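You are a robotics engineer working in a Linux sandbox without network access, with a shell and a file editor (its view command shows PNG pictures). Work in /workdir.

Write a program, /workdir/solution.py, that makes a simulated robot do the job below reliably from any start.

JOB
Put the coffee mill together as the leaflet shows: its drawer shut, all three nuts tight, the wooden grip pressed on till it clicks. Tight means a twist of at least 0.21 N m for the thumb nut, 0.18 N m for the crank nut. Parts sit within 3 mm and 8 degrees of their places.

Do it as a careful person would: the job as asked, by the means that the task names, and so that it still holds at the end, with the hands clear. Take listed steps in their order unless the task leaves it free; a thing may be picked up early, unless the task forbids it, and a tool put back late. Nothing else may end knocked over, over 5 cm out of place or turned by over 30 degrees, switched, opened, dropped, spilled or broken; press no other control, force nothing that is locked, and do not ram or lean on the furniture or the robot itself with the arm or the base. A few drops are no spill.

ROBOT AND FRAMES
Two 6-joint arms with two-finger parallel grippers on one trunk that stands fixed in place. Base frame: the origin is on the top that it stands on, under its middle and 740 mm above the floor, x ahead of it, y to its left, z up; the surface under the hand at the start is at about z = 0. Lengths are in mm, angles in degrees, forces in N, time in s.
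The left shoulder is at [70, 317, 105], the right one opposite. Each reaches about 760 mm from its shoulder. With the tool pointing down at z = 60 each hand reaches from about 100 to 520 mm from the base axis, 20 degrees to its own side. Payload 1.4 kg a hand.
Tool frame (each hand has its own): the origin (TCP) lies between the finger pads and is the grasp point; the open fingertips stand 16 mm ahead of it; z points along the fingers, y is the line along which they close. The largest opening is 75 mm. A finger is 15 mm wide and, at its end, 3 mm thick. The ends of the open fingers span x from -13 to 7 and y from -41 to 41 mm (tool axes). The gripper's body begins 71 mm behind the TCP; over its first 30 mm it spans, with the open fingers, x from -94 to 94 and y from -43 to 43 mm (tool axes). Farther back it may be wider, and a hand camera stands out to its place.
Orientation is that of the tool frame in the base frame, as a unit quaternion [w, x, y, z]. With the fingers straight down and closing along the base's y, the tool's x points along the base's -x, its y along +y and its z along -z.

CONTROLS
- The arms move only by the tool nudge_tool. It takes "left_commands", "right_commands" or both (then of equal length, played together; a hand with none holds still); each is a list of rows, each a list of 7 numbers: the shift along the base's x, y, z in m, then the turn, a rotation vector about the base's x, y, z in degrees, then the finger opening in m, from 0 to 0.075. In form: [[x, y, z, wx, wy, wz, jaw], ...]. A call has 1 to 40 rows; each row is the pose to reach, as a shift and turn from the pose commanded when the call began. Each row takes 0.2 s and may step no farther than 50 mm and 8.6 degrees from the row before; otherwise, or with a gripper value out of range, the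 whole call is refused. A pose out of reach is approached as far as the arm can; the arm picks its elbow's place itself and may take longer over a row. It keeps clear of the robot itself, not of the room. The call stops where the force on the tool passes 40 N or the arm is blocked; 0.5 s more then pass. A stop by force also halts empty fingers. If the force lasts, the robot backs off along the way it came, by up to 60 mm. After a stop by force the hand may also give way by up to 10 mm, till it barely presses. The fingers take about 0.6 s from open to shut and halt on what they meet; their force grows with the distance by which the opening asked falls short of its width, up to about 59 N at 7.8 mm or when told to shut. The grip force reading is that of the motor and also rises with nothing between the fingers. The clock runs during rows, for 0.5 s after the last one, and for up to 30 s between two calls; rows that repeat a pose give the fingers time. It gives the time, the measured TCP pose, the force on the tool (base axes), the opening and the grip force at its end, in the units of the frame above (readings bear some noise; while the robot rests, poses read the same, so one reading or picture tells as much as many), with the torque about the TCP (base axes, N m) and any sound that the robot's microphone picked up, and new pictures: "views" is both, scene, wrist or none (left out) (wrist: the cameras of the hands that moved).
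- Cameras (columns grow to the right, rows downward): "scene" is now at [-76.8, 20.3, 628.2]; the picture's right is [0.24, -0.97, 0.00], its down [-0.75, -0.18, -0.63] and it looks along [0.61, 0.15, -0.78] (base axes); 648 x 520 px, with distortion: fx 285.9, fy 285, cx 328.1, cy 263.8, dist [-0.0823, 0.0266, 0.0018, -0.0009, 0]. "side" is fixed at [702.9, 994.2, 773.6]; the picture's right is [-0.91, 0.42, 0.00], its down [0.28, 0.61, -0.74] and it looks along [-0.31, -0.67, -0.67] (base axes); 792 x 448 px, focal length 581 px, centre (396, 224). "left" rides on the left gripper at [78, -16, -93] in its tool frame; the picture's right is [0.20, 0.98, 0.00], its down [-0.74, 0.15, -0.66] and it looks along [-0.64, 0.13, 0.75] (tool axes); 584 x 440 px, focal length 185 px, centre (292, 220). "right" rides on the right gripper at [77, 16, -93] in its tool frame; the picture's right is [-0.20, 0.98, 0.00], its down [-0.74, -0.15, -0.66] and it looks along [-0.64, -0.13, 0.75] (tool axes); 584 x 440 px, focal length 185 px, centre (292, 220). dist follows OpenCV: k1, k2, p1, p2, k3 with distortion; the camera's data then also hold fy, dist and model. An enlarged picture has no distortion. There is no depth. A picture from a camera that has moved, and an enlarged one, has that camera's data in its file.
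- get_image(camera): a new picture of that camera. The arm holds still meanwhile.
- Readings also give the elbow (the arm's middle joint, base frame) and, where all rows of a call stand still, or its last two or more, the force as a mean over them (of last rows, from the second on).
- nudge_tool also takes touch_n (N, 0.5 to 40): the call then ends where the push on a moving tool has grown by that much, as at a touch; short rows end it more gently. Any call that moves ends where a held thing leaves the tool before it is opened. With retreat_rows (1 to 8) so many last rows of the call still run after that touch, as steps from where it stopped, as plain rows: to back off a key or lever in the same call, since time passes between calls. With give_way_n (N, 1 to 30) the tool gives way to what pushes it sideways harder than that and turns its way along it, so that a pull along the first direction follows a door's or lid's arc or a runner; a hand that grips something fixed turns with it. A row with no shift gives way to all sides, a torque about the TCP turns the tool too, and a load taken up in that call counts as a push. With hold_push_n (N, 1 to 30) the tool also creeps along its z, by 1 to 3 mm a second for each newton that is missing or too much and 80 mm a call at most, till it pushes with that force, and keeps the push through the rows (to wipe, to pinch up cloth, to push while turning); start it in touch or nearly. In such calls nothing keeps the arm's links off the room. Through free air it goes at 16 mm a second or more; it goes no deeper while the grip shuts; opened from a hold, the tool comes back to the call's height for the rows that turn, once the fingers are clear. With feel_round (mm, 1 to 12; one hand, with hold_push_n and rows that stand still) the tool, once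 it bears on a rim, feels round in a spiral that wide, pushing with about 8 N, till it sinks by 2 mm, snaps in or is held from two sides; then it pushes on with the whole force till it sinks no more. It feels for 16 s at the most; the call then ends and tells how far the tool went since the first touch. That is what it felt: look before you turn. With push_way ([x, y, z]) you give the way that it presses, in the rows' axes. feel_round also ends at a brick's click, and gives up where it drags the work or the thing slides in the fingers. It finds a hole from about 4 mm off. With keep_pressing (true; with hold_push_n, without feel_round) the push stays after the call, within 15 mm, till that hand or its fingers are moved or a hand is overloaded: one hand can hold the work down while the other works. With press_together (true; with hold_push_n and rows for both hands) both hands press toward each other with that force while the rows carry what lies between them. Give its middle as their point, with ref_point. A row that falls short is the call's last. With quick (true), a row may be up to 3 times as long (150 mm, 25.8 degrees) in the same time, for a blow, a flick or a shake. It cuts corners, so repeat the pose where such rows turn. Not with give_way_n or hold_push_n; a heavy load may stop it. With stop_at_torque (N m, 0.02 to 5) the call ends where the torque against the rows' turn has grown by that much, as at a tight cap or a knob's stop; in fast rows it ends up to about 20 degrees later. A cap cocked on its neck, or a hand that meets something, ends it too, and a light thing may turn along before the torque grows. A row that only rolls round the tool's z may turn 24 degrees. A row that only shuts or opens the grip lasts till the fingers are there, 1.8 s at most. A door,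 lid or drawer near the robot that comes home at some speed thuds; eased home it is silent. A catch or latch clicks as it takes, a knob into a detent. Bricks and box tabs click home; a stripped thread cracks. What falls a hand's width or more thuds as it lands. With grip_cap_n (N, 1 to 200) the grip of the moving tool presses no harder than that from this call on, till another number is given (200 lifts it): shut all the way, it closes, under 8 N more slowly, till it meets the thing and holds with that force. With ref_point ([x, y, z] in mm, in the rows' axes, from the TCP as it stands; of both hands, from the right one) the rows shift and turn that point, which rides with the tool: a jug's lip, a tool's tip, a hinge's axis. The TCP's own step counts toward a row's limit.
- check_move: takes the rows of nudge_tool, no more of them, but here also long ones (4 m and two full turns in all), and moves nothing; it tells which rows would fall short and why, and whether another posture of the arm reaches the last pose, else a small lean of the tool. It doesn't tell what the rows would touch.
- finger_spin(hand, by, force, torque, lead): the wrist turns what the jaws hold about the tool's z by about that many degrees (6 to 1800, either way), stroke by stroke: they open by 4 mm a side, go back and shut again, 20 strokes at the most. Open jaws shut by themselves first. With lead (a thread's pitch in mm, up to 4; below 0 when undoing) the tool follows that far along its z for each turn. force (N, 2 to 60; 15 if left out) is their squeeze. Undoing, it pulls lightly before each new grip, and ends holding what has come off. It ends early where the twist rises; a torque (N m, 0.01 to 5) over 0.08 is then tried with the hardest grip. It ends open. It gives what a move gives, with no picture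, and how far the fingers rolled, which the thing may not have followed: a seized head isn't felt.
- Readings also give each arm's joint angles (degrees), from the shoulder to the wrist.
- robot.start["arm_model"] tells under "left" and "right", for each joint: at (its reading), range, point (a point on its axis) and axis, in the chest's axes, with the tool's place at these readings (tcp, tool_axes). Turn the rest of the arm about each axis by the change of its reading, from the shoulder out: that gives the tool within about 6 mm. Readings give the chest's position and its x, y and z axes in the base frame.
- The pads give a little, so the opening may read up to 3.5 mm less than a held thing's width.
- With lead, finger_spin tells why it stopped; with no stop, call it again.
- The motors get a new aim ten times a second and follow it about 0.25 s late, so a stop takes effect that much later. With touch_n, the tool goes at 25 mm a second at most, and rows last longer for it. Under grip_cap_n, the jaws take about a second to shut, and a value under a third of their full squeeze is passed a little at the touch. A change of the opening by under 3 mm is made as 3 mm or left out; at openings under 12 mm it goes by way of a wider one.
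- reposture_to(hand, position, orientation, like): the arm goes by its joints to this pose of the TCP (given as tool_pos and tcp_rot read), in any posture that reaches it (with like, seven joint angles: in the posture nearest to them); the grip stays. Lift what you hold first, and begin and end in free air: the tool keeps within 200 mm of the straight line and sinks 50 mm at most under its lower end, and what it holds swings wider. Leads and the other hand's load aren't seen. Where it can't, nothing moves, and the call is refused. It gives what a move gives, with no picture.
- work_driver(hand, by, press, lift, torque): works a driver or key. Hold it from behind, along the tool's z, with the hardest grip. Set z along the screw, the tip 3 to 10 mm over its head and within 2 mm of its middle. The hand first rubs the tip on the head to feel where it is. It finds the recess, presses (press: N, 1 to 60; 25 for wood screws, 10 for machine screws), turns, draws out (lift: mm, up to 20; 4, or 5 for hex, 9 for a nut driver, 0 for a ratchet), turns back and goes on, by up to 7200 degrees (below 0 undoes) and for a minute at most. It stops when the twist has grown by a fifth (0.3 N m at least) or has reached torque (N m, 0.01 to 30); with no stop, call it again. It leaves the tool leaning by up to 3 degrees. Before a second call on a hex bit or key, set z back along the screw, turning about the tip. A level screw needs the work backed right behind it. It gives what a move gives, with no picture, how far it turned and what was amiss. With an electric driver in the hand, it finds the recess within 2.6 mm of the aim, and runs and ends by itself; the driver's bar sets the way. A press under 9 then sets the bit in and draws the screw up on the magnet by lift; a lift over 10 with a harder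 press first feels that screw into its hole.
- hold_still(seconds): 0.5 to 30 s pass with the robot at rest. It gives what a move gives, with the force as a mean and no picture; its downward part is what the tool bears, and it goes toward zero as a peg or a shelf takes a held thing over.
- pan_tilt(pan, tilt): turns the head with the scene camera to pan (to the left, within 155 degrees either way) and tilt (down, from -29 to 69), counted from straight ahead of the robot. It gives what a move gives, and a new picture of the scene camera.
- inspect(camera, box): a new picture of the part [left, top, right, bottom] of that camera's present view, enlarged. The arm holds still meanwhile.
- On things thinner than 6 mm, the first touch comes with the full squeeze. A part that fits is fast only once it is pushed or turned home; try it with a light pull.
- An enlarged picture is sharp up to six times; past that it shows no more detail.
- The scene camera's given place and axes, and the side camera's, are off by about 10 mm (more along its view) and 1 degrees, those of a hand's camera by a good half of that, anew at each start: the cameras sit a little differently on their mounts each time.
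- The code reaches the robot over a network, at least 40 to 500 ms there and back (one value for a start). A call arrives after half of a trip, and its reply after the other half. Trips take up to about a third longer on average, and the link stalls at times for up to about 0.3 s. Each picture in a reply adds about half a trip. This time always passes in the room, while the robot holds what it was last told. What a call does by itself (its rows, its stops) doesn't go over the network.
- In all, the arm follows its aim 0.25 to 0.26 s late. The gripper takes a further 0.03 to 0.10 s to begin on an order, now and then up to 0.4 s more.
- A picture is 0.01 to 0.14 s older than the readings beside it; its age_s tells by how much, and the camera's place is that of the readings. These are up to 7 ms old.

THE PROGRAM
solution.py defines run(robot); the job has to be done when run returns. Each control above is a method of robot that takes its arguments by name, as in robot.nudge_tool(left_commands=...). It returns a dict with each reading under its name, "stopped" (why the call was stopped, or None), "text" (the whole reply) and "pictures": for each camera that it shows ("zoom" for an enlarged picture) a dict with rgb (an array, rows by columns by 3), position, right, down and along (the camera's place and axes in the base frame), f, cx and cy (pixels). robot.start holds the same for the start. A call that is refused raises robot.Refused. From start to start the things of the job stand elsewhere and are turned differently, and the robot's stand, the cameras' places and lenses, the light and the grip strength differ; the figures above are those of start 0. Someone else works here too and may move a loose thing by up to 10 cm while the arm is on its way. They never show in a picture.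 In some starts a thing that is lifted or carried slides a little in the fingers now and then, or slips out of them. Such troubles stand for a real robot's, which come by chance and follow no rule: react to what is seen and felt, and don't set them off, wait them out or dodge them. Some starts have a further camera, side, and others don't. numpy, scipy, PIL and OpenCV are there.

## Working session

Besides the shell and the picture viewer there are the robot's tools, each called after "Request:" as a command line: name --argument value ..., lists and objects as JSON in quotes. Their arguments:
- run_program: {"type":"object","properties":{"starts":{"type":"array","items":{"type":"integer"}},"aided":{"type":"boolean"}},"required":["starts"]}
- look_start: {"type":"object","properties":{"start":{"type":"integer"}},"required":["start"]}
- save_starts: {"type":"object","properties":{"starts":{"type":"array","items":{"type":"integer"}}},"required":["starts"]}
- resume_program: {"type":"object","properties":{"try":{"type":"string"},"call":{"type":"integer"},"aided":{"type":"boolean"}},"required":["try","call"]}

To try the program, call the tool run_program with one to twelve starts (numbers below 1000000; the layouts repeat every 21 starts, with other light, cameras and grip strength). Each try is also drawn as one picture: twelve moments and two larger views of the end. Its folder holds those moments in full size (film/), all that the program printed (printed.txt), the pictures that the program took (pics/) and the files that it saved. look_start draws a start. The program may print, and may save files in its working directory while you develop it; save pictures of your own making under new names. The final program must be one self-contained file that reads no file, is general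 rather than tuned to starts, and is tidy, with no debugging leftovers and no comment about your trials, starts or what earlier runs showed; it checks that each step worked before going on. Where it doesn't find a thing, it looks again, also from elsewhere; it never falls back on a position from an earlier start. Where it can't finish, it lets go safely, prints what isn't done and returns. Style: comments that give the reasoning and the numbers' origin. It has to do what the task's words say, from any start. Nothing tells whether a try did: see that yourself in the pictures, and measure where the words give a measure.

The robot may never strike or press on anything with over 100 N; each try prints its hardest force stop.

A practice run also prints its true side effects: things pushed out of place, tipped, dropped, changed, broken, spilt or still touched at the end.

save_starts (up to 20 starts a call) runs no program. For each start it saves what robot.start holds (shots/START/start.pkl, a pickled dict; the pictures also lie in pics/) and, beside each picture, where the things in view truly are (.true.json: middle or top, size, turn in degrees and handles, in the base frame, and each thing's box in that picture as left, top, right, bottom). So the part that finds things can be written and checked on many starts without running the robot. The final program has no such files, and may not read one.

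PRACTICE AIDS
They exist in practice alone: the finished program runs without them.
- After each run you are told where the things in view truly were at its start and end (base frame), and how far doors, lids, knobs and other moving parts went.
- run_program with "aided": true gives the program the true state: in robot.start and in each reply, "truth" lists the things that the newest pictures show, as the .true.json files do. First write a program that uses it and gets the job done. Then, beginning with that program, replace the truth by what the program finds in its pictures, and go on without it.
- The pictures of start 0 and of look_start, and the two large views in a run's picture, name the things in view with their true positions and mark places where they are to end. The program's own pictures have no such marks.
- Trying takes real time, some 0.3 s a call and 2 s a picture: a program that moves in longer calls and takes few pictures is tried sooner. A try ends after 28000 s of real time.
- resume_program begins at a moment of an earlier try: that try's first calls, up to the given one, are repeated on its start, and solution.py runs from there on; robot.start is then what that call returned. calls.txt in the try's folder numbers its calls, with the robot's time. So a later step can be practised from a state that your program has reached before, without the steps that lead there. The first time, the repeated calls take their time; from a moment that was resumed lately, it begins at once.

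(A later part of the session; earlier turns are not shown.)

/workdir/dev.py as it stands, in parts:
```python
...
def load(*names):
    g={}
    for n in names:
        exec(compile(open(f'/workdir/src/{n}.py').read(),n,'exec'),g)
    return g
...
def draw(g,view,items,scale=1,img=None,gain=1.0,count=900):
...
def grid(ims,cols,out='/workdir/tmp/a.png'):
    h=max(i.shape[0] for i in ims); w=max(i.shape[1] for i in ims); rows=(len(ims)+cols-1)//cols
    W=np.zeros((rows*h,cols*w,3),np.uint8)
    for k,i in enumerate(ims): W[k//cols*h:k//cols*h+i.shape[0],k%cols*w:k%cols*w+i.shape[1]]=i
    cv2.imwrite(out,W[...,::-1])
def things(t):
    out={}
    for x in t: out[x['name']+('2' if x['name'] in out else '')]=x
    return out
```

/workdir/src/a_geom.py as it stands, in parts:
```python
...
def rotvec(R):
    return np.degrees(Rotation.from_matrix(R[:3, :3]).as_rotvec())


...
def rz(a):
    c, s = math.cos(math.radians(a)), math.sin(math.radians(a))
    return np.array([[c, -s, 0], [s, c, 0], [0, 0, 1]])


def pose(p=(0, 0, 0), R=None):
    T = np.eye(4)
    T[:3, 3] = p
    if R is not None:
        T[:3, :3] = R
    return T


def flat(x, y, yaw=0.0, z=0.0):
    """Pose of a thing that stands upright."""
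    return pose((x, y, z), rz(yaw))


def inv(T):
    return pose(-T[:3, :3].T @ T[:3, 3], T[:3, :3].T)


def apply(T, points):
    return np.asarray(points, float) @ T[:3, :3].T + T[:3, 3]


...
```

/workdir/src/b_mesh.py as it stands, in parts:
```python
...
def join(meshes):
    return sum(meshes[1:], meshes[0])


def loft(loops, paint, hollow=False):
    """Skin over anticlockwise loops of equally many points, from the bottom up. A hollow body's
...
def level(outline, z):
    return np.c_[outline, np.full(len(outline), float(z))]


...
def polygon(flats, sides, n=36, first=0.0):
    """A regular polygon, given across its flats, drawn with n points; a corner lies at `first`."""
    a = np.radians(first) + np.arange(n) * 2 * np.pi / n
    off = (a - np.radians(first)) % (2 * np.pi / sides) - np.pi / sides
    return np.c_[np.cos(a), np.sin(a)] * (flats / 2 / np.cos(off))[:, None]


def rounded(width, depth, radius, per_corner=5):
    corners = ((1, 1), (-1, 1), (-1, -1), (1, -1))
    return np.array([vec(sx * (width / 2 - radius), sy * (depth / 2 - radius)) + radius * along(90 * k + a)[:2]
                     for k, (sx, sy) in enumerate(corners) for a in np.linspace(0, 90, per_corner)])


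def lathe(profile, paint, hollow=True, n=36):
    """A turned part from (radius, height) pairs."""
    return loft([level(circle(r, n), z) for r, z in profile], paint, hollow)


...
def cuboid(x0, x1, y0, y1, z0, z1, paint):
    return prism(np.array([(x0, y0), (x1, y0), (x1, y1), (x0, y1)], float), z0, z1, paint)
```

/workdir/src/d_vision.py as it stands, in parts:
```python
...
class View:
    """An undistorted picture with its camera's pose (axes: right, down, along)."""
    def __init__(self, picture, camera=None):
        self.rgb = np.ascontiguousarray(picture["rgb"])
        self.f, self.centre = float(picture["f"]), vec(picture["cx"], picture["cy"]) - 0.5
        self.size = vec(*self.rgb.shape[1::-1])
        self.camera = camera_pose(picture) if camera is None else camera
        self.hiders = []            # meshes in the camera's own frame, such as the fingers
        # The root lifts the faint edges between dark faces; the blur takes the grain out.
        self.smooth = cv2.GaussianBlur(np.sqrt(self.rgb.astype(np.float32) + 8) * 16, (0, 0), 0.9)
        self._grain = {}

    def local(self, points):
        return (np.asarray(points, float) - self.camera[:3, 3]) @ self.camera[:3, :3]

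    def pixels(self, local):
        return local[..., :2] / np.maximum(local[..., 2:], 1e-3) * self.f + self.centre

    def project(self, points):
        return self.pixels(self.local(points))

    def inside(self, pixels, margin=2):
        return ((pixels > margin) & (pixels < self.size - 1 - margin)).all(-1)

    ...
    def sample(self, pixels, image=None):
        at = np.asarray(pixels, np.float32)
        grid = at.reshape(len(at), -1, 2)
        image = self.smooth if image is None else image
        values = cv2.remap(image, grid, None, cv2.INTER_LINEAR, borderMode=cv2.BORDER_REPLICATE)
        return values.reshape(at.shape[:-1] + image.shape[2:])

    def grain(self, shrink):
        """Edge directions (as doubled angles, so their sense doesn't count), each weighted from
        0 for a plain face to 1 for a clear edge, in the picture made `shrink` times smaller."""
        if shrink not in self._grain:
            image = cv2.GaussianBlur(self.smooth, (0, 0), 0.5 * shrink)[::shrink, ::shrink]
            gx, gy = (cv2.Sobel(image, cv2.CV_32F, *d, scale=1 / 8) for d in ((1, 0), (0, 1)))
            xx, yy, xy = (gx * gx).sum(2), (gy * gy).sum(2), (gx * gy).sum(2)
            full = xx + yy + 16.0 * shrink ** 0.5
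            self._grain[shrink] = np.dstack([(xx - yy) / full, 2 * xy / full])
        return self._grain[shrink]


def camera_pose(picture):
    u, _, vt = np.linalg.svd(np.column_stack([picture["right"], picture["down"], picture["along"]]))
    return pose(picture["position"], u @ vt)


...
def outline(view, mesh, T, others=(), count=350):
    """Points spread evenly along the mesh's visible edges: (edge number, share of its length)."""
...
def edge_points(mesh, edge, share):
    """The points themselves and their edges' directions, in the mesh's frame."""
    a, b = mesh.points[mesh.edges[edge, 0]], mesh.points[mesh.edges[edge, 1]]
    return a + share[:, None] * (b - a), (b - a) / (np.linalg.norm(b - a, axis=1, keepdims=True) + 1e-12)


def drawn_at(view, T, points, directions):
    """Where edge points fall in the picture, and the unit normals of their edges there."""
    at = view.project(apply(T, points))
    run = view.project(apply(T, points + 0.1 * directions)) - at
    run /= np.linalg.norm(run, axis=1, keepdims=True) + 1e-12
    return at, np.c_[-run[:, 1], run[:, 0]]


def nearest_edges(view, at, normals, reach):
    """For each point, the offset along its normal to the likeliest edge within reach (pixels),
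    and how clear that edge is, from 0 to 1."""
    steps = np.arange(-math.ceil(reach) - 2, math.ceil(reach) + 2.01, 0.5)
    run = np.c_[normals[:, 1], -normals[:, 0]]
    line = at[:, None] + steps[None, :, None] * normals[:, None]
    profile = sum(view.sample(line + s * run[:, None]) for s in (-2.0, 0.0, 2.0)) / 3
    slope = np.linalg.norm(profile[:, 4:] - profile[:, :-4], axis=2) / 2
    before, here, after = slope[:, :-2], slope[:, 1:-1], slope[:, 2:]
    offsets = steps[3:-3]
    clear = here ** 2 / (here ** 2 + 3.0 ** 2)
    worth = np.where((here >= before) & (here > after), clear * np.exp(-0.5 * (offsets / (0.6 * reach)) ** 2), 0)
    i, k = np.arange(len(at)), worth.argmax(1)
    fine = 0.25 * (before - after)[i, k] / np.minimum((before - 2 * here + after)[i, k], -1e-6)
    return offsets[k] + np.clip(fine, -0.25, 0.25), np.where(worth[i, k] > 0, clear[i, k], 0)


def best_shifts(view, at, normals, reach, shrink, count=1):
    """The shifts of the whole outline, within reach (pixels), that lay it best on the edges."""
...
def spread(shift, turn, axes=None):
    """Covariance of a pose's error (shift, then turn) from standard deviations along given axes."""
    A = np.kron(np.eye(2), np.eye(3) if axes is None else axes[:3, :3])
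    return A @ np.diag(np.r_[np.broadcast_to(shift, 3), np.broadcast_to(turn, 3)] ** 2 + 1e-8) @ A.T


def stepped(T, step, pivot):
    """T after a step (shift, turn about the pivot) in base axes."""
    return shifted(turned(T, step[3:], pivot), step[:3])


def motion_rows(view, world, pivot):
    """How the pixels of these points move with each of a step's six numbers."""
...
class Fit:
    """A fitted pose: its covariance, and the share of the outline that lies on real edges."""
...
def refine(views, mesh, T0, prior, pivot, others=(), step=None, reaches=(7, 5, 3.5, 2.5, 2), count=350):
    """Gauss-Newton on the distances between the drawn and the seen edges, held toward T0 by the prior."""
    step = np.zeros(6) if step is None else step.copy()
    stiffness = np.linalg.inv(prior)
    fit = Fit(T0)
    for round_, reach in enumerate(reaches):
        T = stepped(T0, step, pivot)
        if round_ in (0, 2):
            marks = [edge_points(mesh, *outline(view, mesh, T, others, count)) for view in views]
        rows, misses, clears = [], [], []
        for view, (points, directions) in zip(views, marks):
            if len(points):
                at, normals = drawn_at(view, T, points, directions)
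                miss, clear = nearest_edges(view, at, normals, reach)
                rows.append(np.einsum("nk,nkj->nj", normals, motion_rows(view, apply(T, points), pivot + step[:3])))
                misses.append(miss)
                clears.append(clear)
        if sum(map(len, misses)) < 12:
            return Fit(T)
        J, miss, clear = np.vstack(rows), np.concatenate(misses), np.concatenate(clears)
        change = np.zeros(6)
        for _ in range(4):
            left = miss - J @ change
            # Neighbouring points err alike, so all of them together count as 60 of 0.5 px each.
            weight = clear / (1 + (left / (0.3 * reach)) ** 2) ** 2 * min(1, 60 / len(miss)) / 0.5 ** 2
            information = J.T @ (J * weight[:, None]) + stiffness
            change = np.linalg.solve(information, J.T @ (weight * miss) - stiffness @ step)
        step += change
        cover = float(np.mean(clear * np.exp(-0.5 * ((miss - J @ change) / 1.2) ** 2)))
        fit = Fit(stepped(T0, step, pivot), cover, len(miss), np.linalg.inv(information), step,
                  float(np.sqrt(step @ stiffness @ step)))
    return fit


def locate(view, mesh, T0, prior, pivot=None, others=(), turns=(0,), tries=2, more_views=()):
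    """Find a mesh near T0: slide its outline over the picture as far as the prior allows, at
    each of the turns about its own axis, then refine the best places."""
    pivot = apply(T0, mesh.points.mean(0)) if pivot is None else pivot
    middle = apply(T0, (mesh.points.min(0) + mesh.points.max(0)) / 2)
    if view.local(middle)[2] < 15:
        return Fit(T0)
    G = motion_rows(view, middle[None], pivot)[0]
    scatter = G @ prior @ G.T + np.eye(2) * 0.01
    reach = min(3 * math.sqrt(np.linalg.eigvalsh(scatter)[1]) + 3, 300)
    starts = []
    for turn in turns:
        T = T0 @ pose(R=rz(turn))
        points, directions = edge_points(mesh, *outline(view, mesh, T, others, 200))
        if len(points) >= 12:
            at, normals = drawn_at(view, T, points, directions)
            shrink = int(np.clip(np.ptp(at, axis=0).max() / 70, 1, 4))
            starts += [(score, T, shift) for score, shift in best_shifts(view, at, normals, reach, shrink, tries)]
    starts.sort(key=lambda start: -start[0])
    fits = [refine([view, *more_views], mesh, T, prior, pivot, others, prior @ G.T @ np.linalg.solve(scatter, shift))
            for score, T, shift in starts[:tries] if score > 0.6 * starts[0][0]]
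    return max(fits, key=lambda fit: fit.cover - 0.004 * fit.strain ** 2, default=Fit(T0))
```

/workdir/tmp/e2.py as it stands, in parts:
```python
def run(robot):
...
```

View /workdir/tmp/a.png

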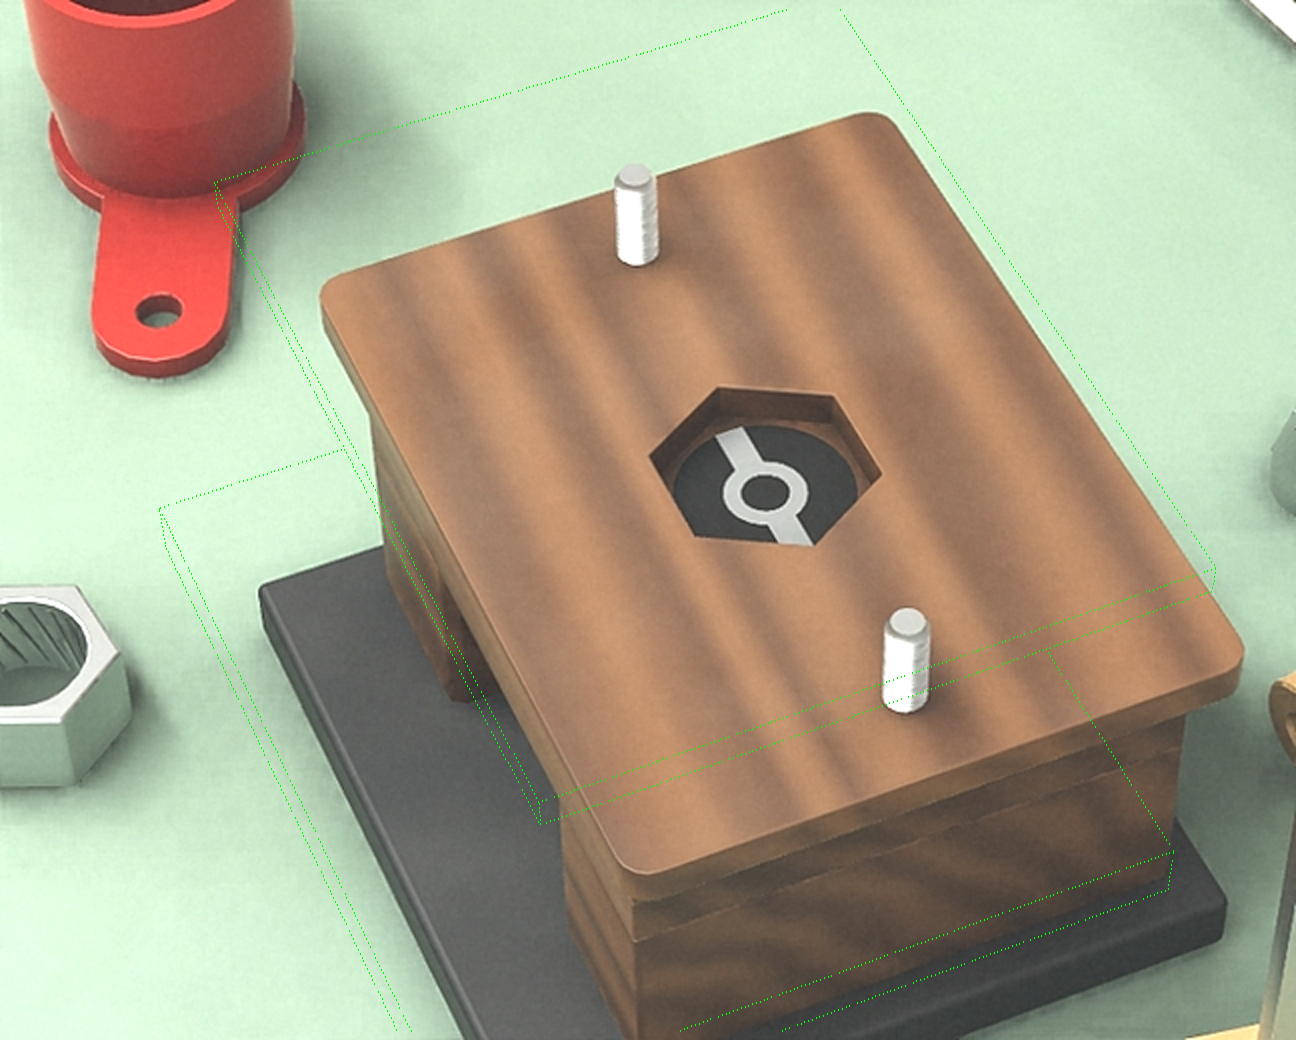

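```bash
cd /workdir; cat > tmp/t.py <<'EOF'
from dev import *
g=load('a_geom','b_mesh','d_vision'); globals().update(g)
p=pickle.load(open('runs/005_start7/p000.pkl','rb'))
th=things(p['truth']); small=[t for t in th.values() if max(t['size'])<60]
Xw=np.array([t['centre'] for t in small]); u=np.array([[(t['box'][0]+t['box'][2])/2,(t['box'][1]+t['box'][3])/2] for t in small])
K=np.array([[p['f'],0,p['cx']],[0,p['fy'],p['cy']],[0,0,1]])
ok,r,t=cv2.solvePnP(Xw,u,K,p['dist'],flags=cv2.SOLVEPNP_SQPNP)
C=inv(pose(t.ravel(),cv2.Rodrigues(r)[0])); print(C[:3,3]-p['position'],rotvec(C@inv(camera_pose(p))))
pickle.dump(C,open('tmp/C7.pkl','wb'))
ims=[]
for k in (3,5,6,7,9,10,11,13,14,15,16,12):
    q=pickle.load(open('runs/005_start7/p%03d.pkl'%k,'rb')); v=View(q,C); t=th[q['tag'][1]]
    c=v.project(t['centre']); h=max(t['size'])*0.72*v.f/v.local(t['centre'])[2]
    M=np.array([[200/h,0,200-c[0]*200/h],[0,200/h,200-c[1]*200/h]])
    ims.append((255*(cv2.warpAffine(v.rgb,M,(400,400),flags=cv2.INTER_CUBIC)/255)**0.65).astype(np.uint8))
grid(ims,4)
EOF
./py tmp/t.py
```

```text
Traceback (most recent call last):
  File "/workdir/tmp/t.py", line 5, in <module>
    Xw=np.array([t['centre'] for t in small]); u=np.array([[(t['box'][0]+t['box'][2])/2,(t['box'][1]+t['box'][3])/2] for t in small])
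                                                             ~^^^^^^^
KeyError: 'box'
```

View /workdir/tmp/a.png

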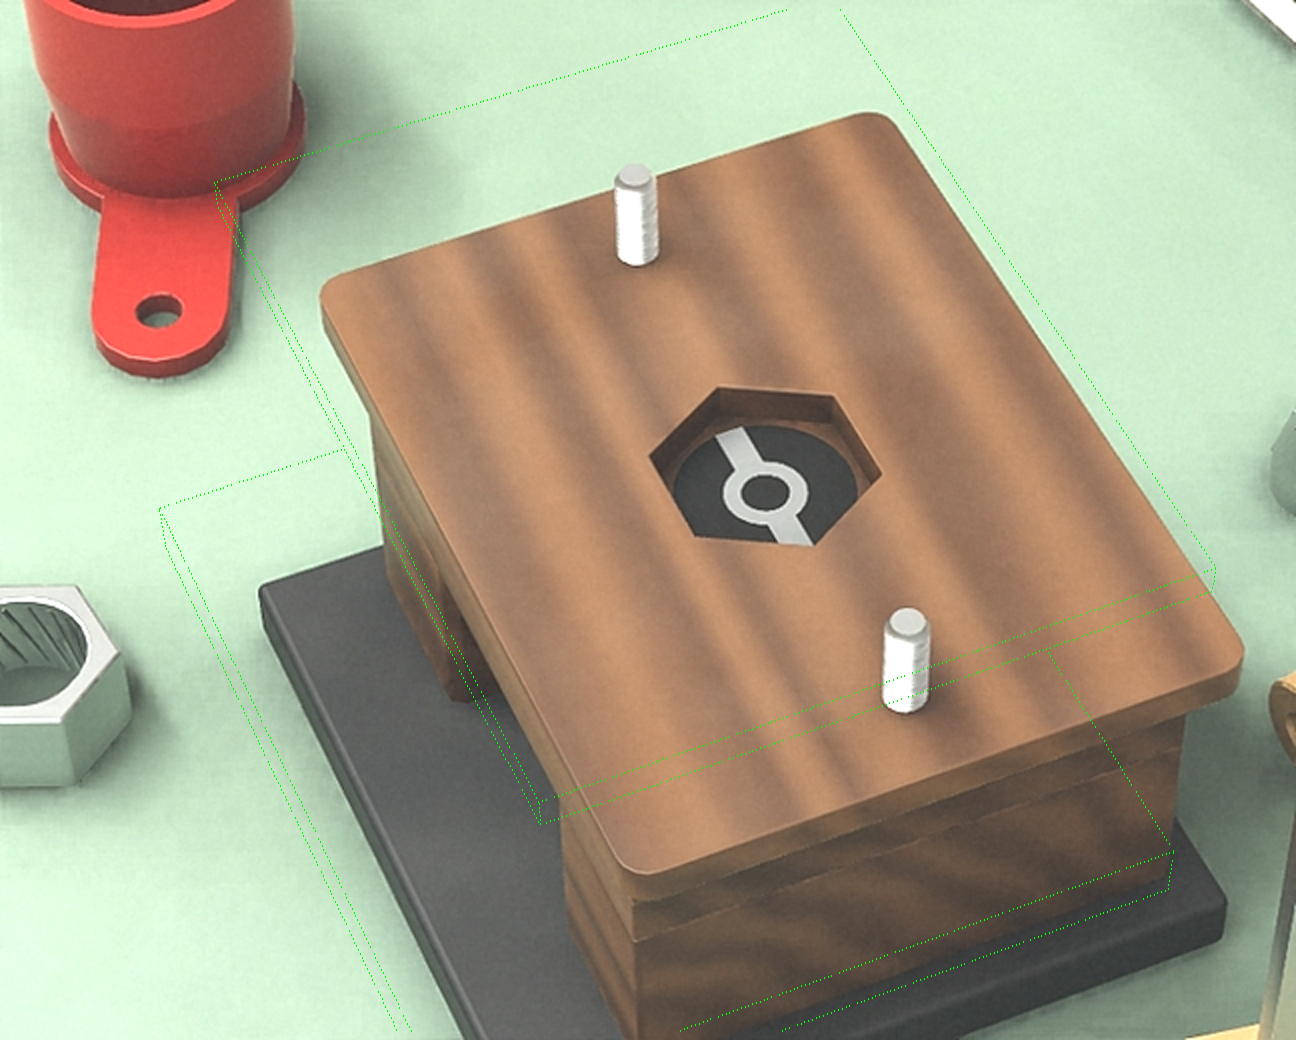

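```bash
cd /workdir; sed -i 's|^cd /workdir;|cd /workdir; rm -f tmp/a.png;|' py; sed -i "s|th=things(p\['truth'\]); small=\[t for t in th.values() if|th=things(p['truth']); small=[t for t in json.load(open('shots/7/pics/000_scene.true.json'))['things'] if 'box' in t and 'cover' not in t['name'] and|" tmp/t.py; ./py tmp/t.py
```

```text
[-13.56  -4.24  18.38] [ 1.07 -0.64  0.62]
```

View /workdir/tmp/a.png

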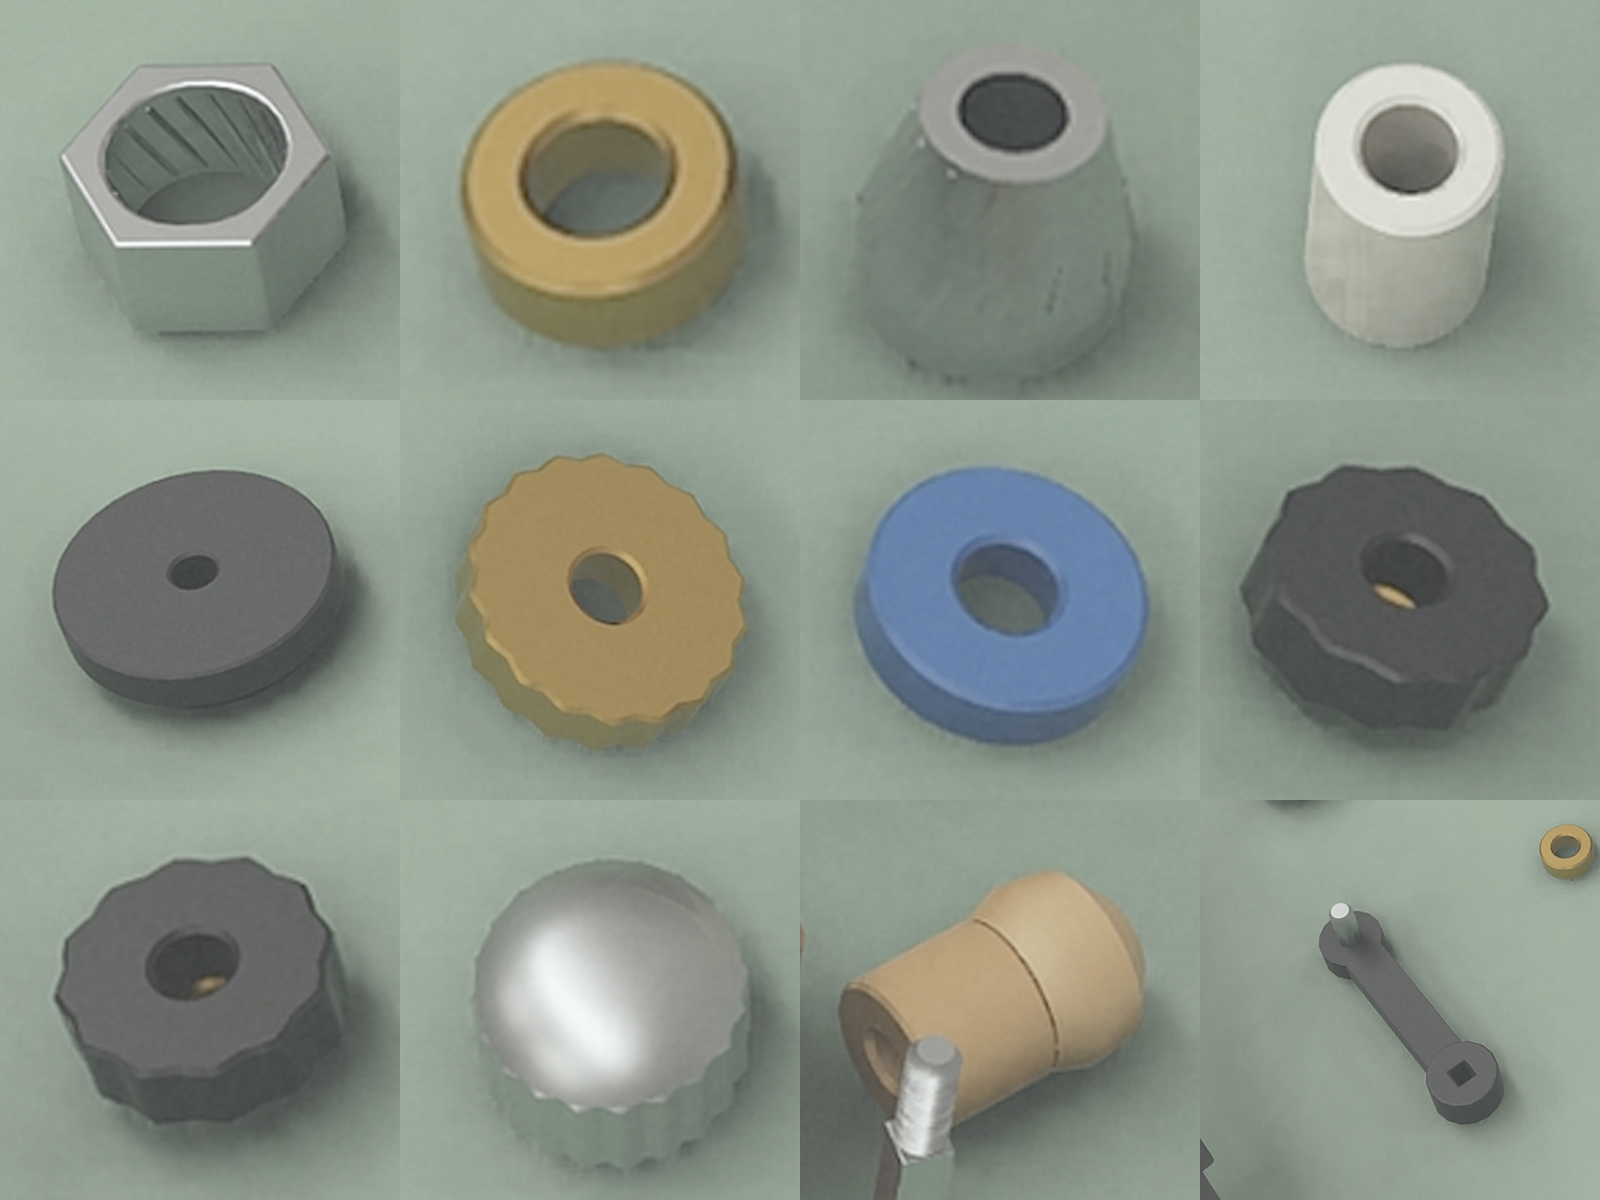

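```bash
cd /workdir; cat > shapefit.py <<'EOF'
from dev import *
g=load('a_geom','b_mesh','d_vision'); globals().update(g)
def shapefit(build,par,fixed,obs,rounds=(8,6,4,3,2.5,2,2,2),sig=3.0,verbose=True,count=500):
    """obs: list of [view,T,prior]"""
    par=dict(par); names=[k for k in par if k not in fixed]; p0=np.array([par[k] for k in names],float)
    steps=[np.zeros(6) for o in obs]; T0=[o[1].copy() for o in obs]
    for reach in rounds:
        m=build(**par); D=[]
        for k in names:
            q=dict(par); q[k]+=0.01; D.append((build(**q).points-m.points)/0.01)
        D=np.array(D).reshape(len(names),-1,3)
        n=len(names); blocks=[]
        for i,(v,T,prior) in enumerate(obs):
            e,s=outline(v,m,T,(),count)
            if len(e)<10: blocks.append(None); continue
            P,d=edge_points(m,e,s); at,nr=drawn_at(v,T,P,d); miss,clear=nearest_edges(v,at,nr,reach)
            J=np.einsum('nk,nkj->nj',nr,motion_rows(v,apply(T,P),T[:3,3]))
            dP=D[:,m.edges[e,0]]*(1-s)[None,:,None]+D[:,m.edges[e,1]]*s[None,:,None]
            Js=np.einsum('nj,knj->nk',J[:,:3],dP@T[:3,:3].T)
            blocks.append((J,Js,miss,clear))
        x=np.zeros(n+6*len(obs)); cur=np.array([par[k] for k in names],float)
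        for it in range(4):
            A=np.zeros((len(x),len(x))); b=np.zeros(len(x)); A[:n,:n]=np.eye(n)/sig**2; b[:n]=(p0-cur)/sig**2; cov=[]
            for i,bl in enumerate(blocks):
                sl=slice(n+6*i,n+6*i+6); S=np.linalg.inv(obs[i][2]); A[sl,sl]+=S; b[sl]-=S@steps[i]
                if bl is None: continue
                J,Js,miss,clear=bl; left=miss-J@x[sl]-Js@x[:n]; w=clear/(1+(left/(0.3*reach))**2)**2
                cov.append(np.mean(clear*np.exp(-.5*(left/1.2)**2)))
                idx=np.r_[np.arange(n),np.arange(n+6*i,n+6*i+6)]; JJ=np.c_[Js,J]
                A[np.ix_(idx,idx)]+=JJ.T@(JJ*w[:,None]); b[idx]+=JJ.T@(w*miss)
            x=np.linalg.solve(A,b)
        for k,d in zip(names,x): par[k]+=d
        for i,o in enumerate(obs):
            steps[i]+=x[n+6*i:n+6*i+6]; o[1]=stepped(T0[i],steps[i],T0[i][:3,3])
    sd=np.sqrt(np.diag(np.linalg.inv(A)))[:n]
    if verbose: print(' '.join('%s=%.2f%s'%(k,par[k],'?' if s>0.4 else '') for k,s in zip(names,sd)),'| cover',np.round(np.percentile(cov,[0,50,100]),2))
    return par
EOF
cat > tmp/t.py <<'EOF'
from shapefit import *
def case(W=156,F=-82,Bk=62,hb=11,bw=140,bf=-54,bb=54,tw=156,tf=-62,tb=62,z0=83,z1=90,rr=6,hexf=37,hz=83,dw=50,dh=50,sx=62,sr=3.9,sz=109,rb=7.8,rh=4.5,zb=80,lz0=58,lz1=72,lw=56):
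    out=rounded(tw,tb-tf,rr)+[0,(tf+tb)/2]
    # hexagon points matched to the outline's
    hx=polygon(hexf,6,6); idx=[0,1,1,1,1,2,2,2,2,3,3,4,4,4,4,5,5,5,5,0]
    H=hx[idx]+1e-3*out/100
    top=loft([level(out,z0),level(out,z1),level(H,z1),level(H,hz)],'wood',True)
    parts=[cuboid(-W/2,W/2,F,Bk,0,hb,'dark'),top,cuboid(-bw/2,-dw/2,bf,bb,hb,dh,'wood'),cuboid(dw/2,bw/2,bf,bb,hb,dh,'wood'),
      cuboid(-bw/2,bw/2,bf,bf+10,dh,z0,'wood'),cuboid(-bw/2,bw/2,bb-10,bb,hb,z0,'wood'),cuboid(-bw/2,-bw/2+10,bf,bb,hb,z0,'wood'),cuboid(bw/2-10,bw/2,bf,bb,hb,z0,'wood'),cuboid(-lw/2,lw/2,bf-.5,bf,lz0,lz1,'brass'),
      lathe([(rb,zb-.2),(rb,zb),(rh,zb),(rh,zb-.2)],'steel')]
    for s in(-1,1): parts.append(lathe([(sr,z1),(sr,sz-1),(sr-1,sz)],'steel',False,24).at(pose((s*sx,0,0))))
    return join(parts)
import inspect
par={k:v.default for k,v in inspect.signature(case).parameters.items()}
m=case()
obs=[]
for f in sorted(glob.glob('runs/004_*/p0*.pkl'))+['runs/005_start7/p001.pkl']:
    p=pickle.load(open(f,'rb')); t=things(p['truth'])['mill case']; v=View(p)
    T=flat(*t['centre'][:2],t['yaw'])@pose((0,10,0))
    fit=locate(v,m,T,spread(8,3),v.camera[:3,3] if p['tag'][0]!='scene' else None,tries=3)
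    for k in range(2): fit=refine([v],m,fit.T,spread(8,3),apply(fit.T,(0,0,90)),reaches=(12,9,7,5,4,3))
    obs.append([v,fit.T,spread(10,5)]); print('%.2f'%fit.cover,end=' ')
pickle.dump([o[1] for o in obs],open('tmp/caseT.pkl','wb'))
grid([draw(g,obs[k][0],[(m,obs[k][1])],1,gain=1.3) for k in (0,4,5,19,30,48)],3)
EOF
time ./py tmp/t.py
```

```text
0.61 0.50 0.68 0.53 0.44 0.55 0.53 0.43 0.56 0.35 0.41 0.69 0.56 0.39 0.61 0.49 0.46 0.58 0.52 0.46 0.55 0.49 0.46 0.62 0.28 0.26 0.30 0.24 0.25 0.29 0.24 0.25 0.32 0.46 0.30 0.53 0.56 0.50 0.42 0.44 0.41 0.55 0.49 0.46 0.49 0.46 0.46 0.67 0.40 
real	0m2.854s
user	0m2.602s
sys	0m0.220s
```

View /workdir/tmp/a.png

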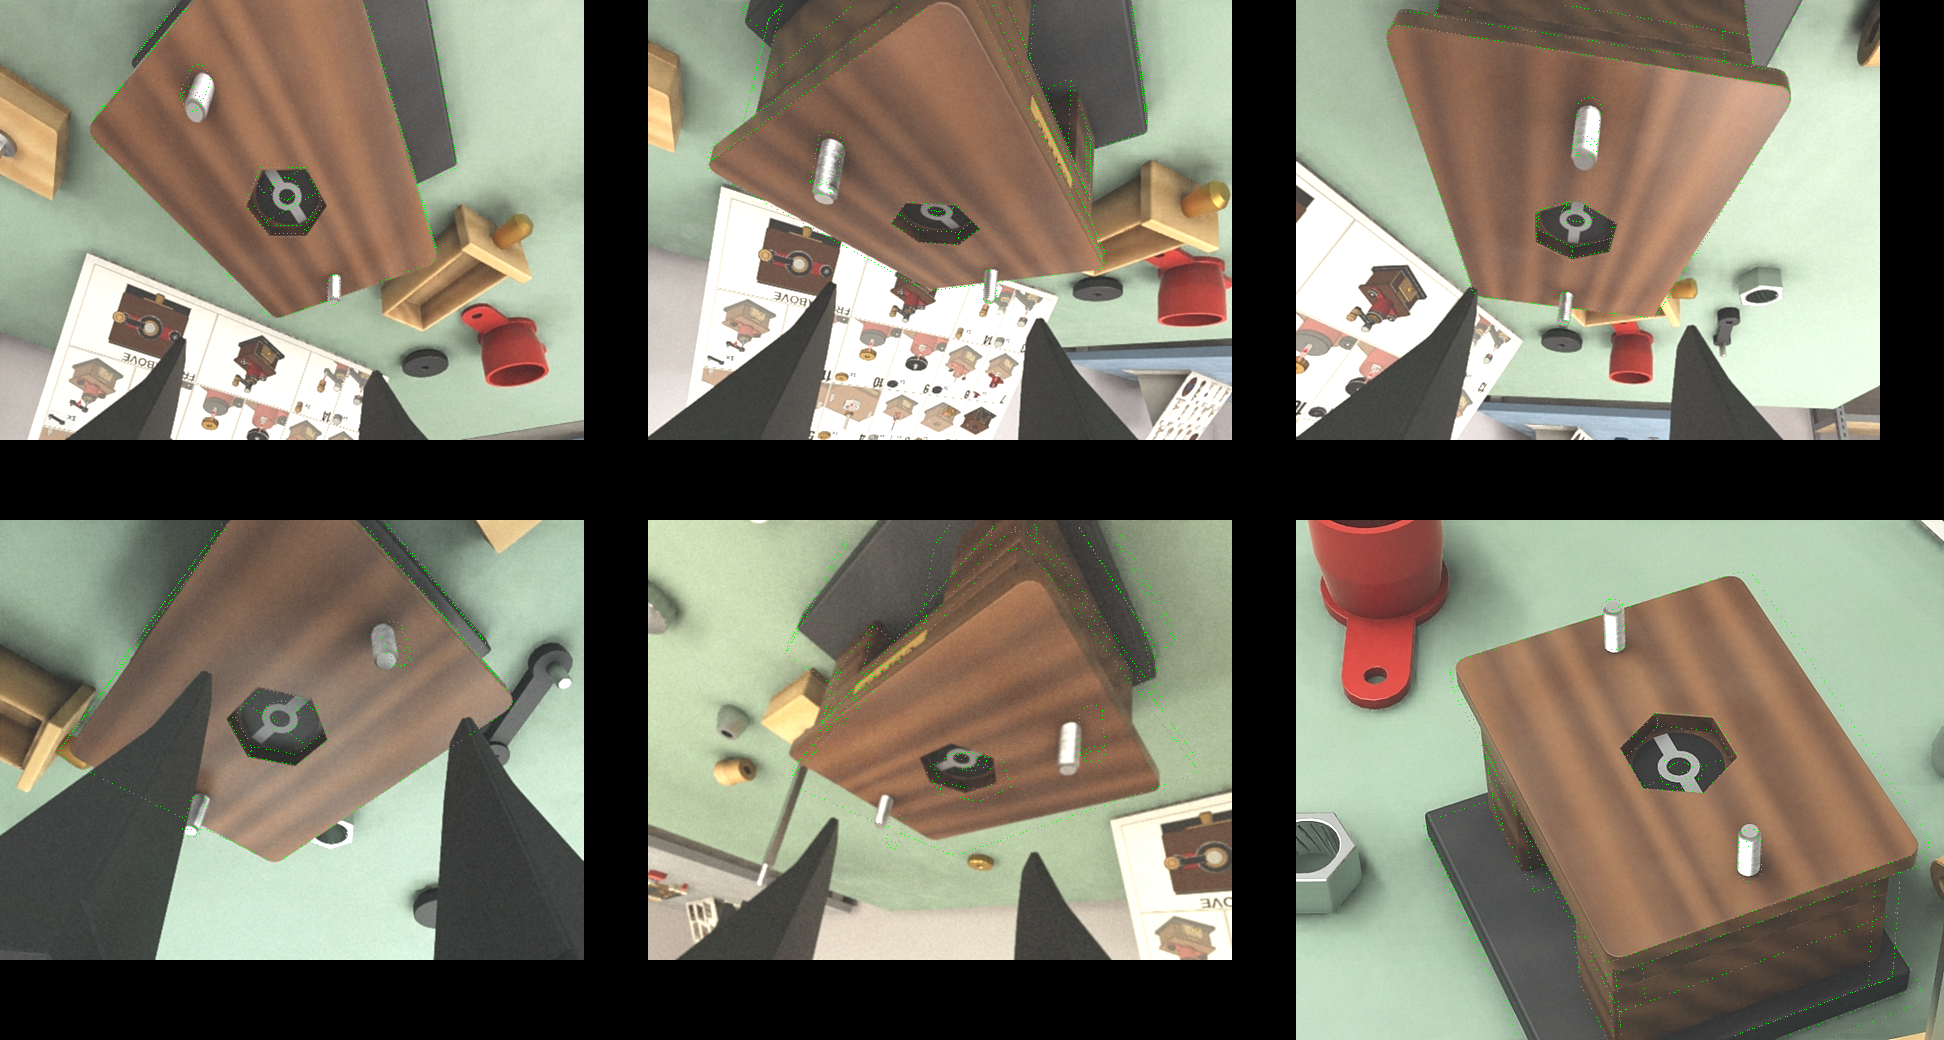

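```bash
cd /workdir; ./py - <<'EOF'
import re
s=open('src/d_vision.py').read()
s=s.replace('''        self._grain = {}
''','''        self._blurred, self._grain = {1: self.smooth}, {}
''')
s=s.replace('''    def grain(self, shrink):''','''    def blurred(self, scale):
        if scale not in self._blurred:
            self._blurred[scale] = cv2.GaussianBlur(self.smooth, (0, 0), 0.6 * scale)
        return self._blurred[scale]

    def grain(self, shrink):''')
s=s.replace("image = cv2.GaussianBlur(self.smooth, (0, 0), 0.5 * shrink)[::shrink, ::shrink]","image = np.ascontiguousarray(self.blurred(shrink)[::shrink, ::shrink])")
s=s.replace('''    steps = np.arange(-math.ceil(reach) - 2, math.ceil(reach) + 2.01, 0.5)
''','''    scale = 1 if reach < 8 else 2 if reach < 16 else 4      # a wide search heeds bold edges only
    steps = np.arange(-math.ceil(reach / scale) - 2, math.ceil(reach / scale) + 2.01, 0.5) * scale
''')
s=s.replace("profile = sum(view.sample(line + s * run[:, None]) for s in (-2.0, 0.0, 2.0)) / 3","profile = sum(view.sample(line + s * run[:, None], view.blurred(scale)) for s in (-2.0, 0.0, 2.0)) / 3")
s=s.replace("(here ** 2 + 3.0 ** 2)","(here ** 2 + 3.0 ** 2 * scale)")
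s=s.replace("return offsets[k] + np.clip(fine, -0.25, 0.25),","return offsets[k] + scale * np.clip(fine, -0.25, 0.25),")
s=s.replace("if round_ in (0, 2):","if round_ in (0, len(reaches) - 3):")
s=s.replace("* min(1, 60 / len(miss)) / 0.5 ** 2","* min(1, 60 / len(miss)) / max(0.5, reach / 8) ** 2")
a=s.index('def locate(')
s=s[:a]+'''def locate(view, mesh, T0, prior, pivot=None, others=(), turns=(0,), tries=2, more_views=()):
    """Find a mesh near T0: slide its outline over the picture as far as the prior allows, at
    each of the turns about its own axis, then refine the best places from coarse to fine."""
    pivot = apply(T0, mesh.points.mean(0)) if pivot is None else pivot
    starts = []
    for turn in turns:
        T = T0 @ pose(R=rz(turn))
        points, directions = edge_points(mesh, *outline(view, mesh, T, others, 200))
        if len(points) < 12:
            continue
        rows = motion_rows(view, apply(T, points), pivot)
        G = rows.mean(0)
        scatter = G @ prior @ G.T + np.eye(2) * 0.01
        reach = min(3 * math.sqrt(np.linalg.eigvalsh(scatter)[1]) + 3, 300)
        gain = prior @ G.T @ np.linalg.inv(scatter)
        # What a shift can't mend: how far the outline may still be warped, in pixels.
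        rest = prior - gain @ G @ prior
        warp = math.sqrt(np.einsum("nki,ij,nkj->", rows, rest, rows) / len(rows))
        # The outline is tried nearer and farther too, along the way it warps most.
        root = np.linalg.cholesky(rest + 1e-9 * np.eye(6))
        worst = root @ np.linalg.svd(rows.reshape(-1, 6) @ root, full_matrices=False)[2][0]
        for share in (0,) if warp < 2 else (0, -1.2, 1.2) if warp < 6 else (0, -0.7, 0.7, -1.4, 1.4, -2.1, 2.1):
            at, normals = drawn_at(view, stepped(T, share * worst, pivot), points, directions)
            seen = view.inside(at)
            if seen.sum() >= 12:
                shrink = 4 if warp > 6 else 2 if warp > 2 or reach > 60 and np.ptp(at, axis=0).max() > 70 else 1
                starts += [(score * (1 - 0.02 * share ** 2), T, share * worst + gain @ shift, warp)
                           for score, shift in best_shifts(view, at[seen], normals[seen], reach, shrink, tries)]
    starts.sort(key=lambda start: -start[0])
    fits = [refine([view, *more_views], mesh, T, prior, pivot, others, step,
                   [r for r in (24, 16, 11) if r < 2 * warp] + [7, 5, 3.5, 2.5, 2])
            for score, T, step, warp in starts[:tries] if score > 0.6 * starts[0][0]]
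    return max(fits, key=lambda fit: fit.cover - 0.004 * fit.strain ** 2, default=Fit(T0))
'''
open('src/d_vision.py','w').write(s)
s=open('tmp/t.py').read()
a=s.index('m=case()')
s=s[:a]+'''
P=[(f,pickle.load(open(f,'rb'))) for f in sorted(glob.glob('runs/004_*/p0*.pkl'))+['runs/005_start7/p001.pkl']]
for it in range(2):
    m=case(**par); obs=[]
    for f,p in P:
        t=things(p['truth'])['mill case']; v=View(p)
        T=flat(*t['centre'][:2],t['yaw'])@pose((0,10,0))
        fit=locate(v,m,T,spread(9,3),apply(T,(0,0,150)),tries=4)
        obs.append([v,fit.T,spread(10,5),fit.cover,T]); print('%.2f'%fit.cover,end=' ')
    print()
    good=[o[:3] for o in obs if o[3]>0.42]
    par=shapefit(case,par,('W','hb0'),good,rounds=(12,10,7,6,4,3,2.5,2,2))
m=case(**par)
for (f,p),o in zip(P,obs):
    fit=refine([o[0]],m,o[1],spread(9,3),o[1][:3,3]); o[1]=fit.T
    if p['tag'][0]!='scene':
        Tm=p['T'][p['tag'][0]]; D=o[4]@inv(fit.T)
        print(f[9:16],'%.2f'%fit.cover,np.round(p['q']['left']),'d',(D@Tm)[:3,3]-Tm[:3,3],'rot',rotvec(D))
grid([draw(g,obs[k][0],[(m,obs[k][1])],2,gain=1.3) for k in (4,28)],2)
'''
open('tmp/t.py','w').write(s)
EOF
time ./py tmp/t.py
```

```text
0.62 0.48 0.67 0.51 0.47 0.56 0.56 0.56 0.56 0.53 0.40 0.68 0.56 0.46 0.59 0.53 0.52 0.58 0.54 0.59 0.55 0.49 0.46 0.62 0.39 0.26 0.42 0.29 0.34 0.53 0.35 0.49 0.36 0.37 0.34 0.49 0.55 0.48 0.46 0.44 0.50 0.55 0.46 0.47 0.49 0.45 0.47 0.67 0.40 
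F=-82.28 Bk=61.55? hb=12.68 bw=135.47 bf=-56.61 bb=56.81 tw=160.72 tf=-61.85 tb=61.71 z0=82.76 z1=90.45 rr=6.27 hexf=38.24 hz=80.31 dw=55.72 dh=54.88 sx=61.86 sr=4.02 sz=111.51 rb=8.10 rh=4.38 zb=82.86 lz0=65.84 lz1=76.24 lw=51.72 | cover [0.44 0.71 0.84]
0.78 0.68 0.85 0.64 0.66 0.78 0.79 0.65 0.74 0.66 0.69 0.81 0.78 0.71 0.82 0.70 0.72 0.83 0.80 0.71 0.71 0.62 0.71 0.74 0.41 0.26 0.71 0.28 0.70 0.45 0.31 0.43 0.40 0.36 0.31 0.44 0.73 0.72 0.67 0.60 0.76 0.73 0.71 0.72 0.71 0.68 0.68 0.81 0.38 
F=-82.41 Bk=59.19 hb=14.80 bw=136.18 bf=-56.84 bb=56.79 tw=161.40 tf=-62.12 tb=62.01 z0=84.35 z1=92.08 rr=6.26 hexf=38.42 hz=81.91 dw=62.71 dh=56.38 sx=62.08 sr=4.03 sz=113.21 rb=8.14 rh=4.40 zb=84.48 lz0=67.34 lz1=78.23 lw=51.99 | cover [0.43 0.73 0.84]
start10 0.77 [-12. -10.  97.  68.   0.   0.] d [-4.88 -2.97  6.31] rot [-0.38  0.5  -3.32]
start10 0.70 [-13. -19. 115.  59.  -0.  -0.] d [-6.15 -3.26  5.14] rot [-0.37  0.45 -3.19]
start10 0.84 [-13.   2.  98.  70.  -0.  -0.] d [-4.73 -3.74  5.8 ] rot [-1.4   0.63 -3.1 ]
start10 0.63 [-13.   2. 100.  78.  -0.  -0.] d [-4.93 -3.76  5.75] rot [-2.2   0.57 -2.58]
start10 0.70 [-13. -32. 128.  44.  -0.  -0.] d [-6.28 -3.26  3.72] rot [ 0.82  0.28 -3.29]
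start10 0.76 [-25. -14. 110.  65. -23. -48.] d [-6.86 -7.01  3.51] rot [-0.45  2.21 -3.11]
start10 0.82 [ -0. -15. 110.  65.  23.  48.] d [-3.02 -0.62  6.5 ] rot [-0.51 -1.24 -2.74]
start10 0.70 [-12.  -2. 103.  79.  -0. -79.] d [-2.65 -9.    7.59] rot [-2.27  0.48 -2.57]
start10 0.76 [-14.  -1. 102.  79.  -0.  79.] d [-1.3  -0.44  4.74] rot [-1.81  0.46 -2.56]
start10 0.67 [  1.  -4. 111.  78.  24. -80.] d [ 0.05 -8.69 12.46] rot [-2.59 -1.86 -2.23]
start10 0.72 [-13. -26. 109.  77.   0.  -0.] d [-9.15 -4.48  6.71] rot [-0.65  0.51 -3.16]
start10 0.81 [-13. -16.  96.  66.   0.  -0.] d [-6.01 -3.93  6.94] rot [ 0.53  0.16 -3.36]
start13 0.77 [-2. -8. 95. 67.  0.  0.] d [ 2.12 -1.6   6.29] rot [-0.64 -1.14 -1.03]
start13 0.72 [ -2. -16. 114.  58.   0.   0.] d [ 1.36 -1.94  4.49] rot [-0.69 -1.06 -1.02]
start13 0.81 [-2.  4. 97. 70. -0.  0.] d [ 2.7  -2.47  3.2 ] rot [-0.96 -1.16 -0.93]
start13 0.69 [-2.  4. 98. 78. -0.  0.] d [ 1.37 -1.6   1.74] rot [-1.28 -1.27 -0.56]
start13 0.75 [ -3. -30. 127.  43.  -0.  -0.] d [ 1.04 -1.86  5.63] rot [-0.33 -1.04 -1.13]
start13 0.82 [-14. -12. 109.  64. -23. -47.] d [ 0.12 -1.71  4.39] rot [-0.81 -0.53 -0.93]
start13 0.82 [ 10. -12. 109.  64.  23.  48.] d [ 2.05 -3.58  5.91] rot [-0.47 -1.35 -1.04]
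start13 0.72 [ -2.   1. 100.  78.   0. -79.] d [-0.11 -1.57  3.18] rot [-0.81 -1.28 -0.5 ]
start13 0.73 [ -3.   1. 100.  79.  -0.  79.] d [ 0.75 -3.01  1.85] rot [-1.23 -0.85 -0.49]
start13 0.63 [ 11.  -2. 109.  78.  24. -80.] d [-0.75 -3.03  3.75] rot [-0.43 -1.78 -0.59]
start13 0.74 [ -2. -24. 108.  76.  -0.  -0.] d [-1.06 -2.35  5.21] rot [-0.79 -1.08 -0.84]
start13 0.73 [ -2. -15.  95.  65.  -0.  -0.] d [ 0.76 -2.95  8.16] rot [-0.27 -1.34 -0.99]
start3/ 0.41 [-19.  -8.  96.  67.  -0.  -0.] d [-23.97   0.07   4.5 ] rot [-2.55  0.76  4.97]
start3/ 0.28 [-19. -16. 114.  58.  -0.  -0.] d [-9.99 -1.63  5.96] rot [-0.43  1.6   2.98]
start3/ 0.76 [-18.   3.  97.  69.   0.  -0.] d [-17.49   3.54  10.95] rot [-2.38  2.59  4.63]
start3/ 0.29 [-18.   4.  99.  78.   0.  -0.] d [-9.06  5.99 12.9 ] rot [-2.21  2.46 -0.8 ]
start3/ 0.72 [-18. -31. 127.  43.  -0.  -0.] d [-20.36   3.14  -0.89] rot [-3.6   3.12  2.32]
start3/ 0.47 [-30. -13. 109.  64. -23. -48.] d [-7.53 -7.4   3.73] rot [-2.93  5.1   3.65]
start3/ 0.29 [ -7. -13. 110.  64.  23.  48.] d [-7.38  4.73 -1.08] rot [-2.44  3.77  0.34]
start3/ 0.44 [-18.   0. 101.  78.   0. -79.] d [-1.02 -8.41  5.13] rot [-4.25  2.16  5.33]
start3/ 0.37 [-19.   1. 100.  79.  -0.  79.] d [-2.65 -1.11  5.1 ] rot [2.11 2.72 4.66]
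start3/ 0.36 [ -5.  -3. 109.  77.  25. -80.] d [ 4.87 -9.34 10.8 ] rot [-1.47 -0.56  4.74]
start3/ 0.27 [-18. -24. 108.  76.   0.   0.] d [-3.42  4.07 -6.29] rot [-4.12  1.82  1.86]
start3/ 0.45 [-18. -15.  95.  65.  -0.   0.] d [ -5.38   9.87 -12.27] rot [-3.91  1.86  2.54]
start9/ 0.73 [-17.  -6.  94.  67.   0.   0.] d [-3.07 -1.62  9.19] rot [-0.11  0.59 -0.01]
start9/ 0.73 [-17. -14. 112.  57.  -0.  -0.] d [-3.76 -1.01  7.11] rot [-0.14  0.66  0.1 ]
start9/ 0.68 [-17.   6.  94.  70.  -0.   0.] d [-1.68 -1.65  7.73] rot [-0.24  0.58  0.16]
start9/ 0.60 [-17.   6.  96.  78.  -0.  -0.] d [-1.99 -2.43  8.  ] rot [-0.38  0.5   0.26]
start9/ 0.76 [-18. -28. 126.  42.  -0.   0.] d [-4.33 -1.08  5.45] rot [ 0.07  0.62 -0.18]
start9/ 0.76 [-29. -10. 107.  64. -23. -47.] d [-2.86 -3.4   6.57] rot [-0.19  0.98  0.26]
start9/ 0.70 [ -6. -10. 107.  63.  23.  47.] d [-3.47  0.31  7.99] rot [-0.25  0.03 -0.08]
start9/ 0.71 [-17.   3.  98.  79.   0. -79.] d [ 0.66 -2.94  8.28] rot [-0.76  0.44  0.41]
start9/ 0.70 [-18.   3.  98.  79.  -0.  79.] d [-1.56  1.71  7.4 ] rot [-0.44  0.16  0.36]
start9/ 0.68 [ -4.  -1. 107.  77.  24. -81.] d [ 1.27 -2.82  9.5 ] rot [-0.97  0.01  0.07]
start9/ 0.72 [-17. -22. 107.  76.  -0.  -0.] d [-6.35 -2.24  8.52] rot [-0.28  0.56  0.01]
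start9/ 0.81 [-18. -12.  92.  65.  -0.  -0.] d [-4.17 -1.21  9.92] rot [0.07 0.47 0.01]
real	0m11.607s
user	0m10.828s
sys	0m0.755s
```

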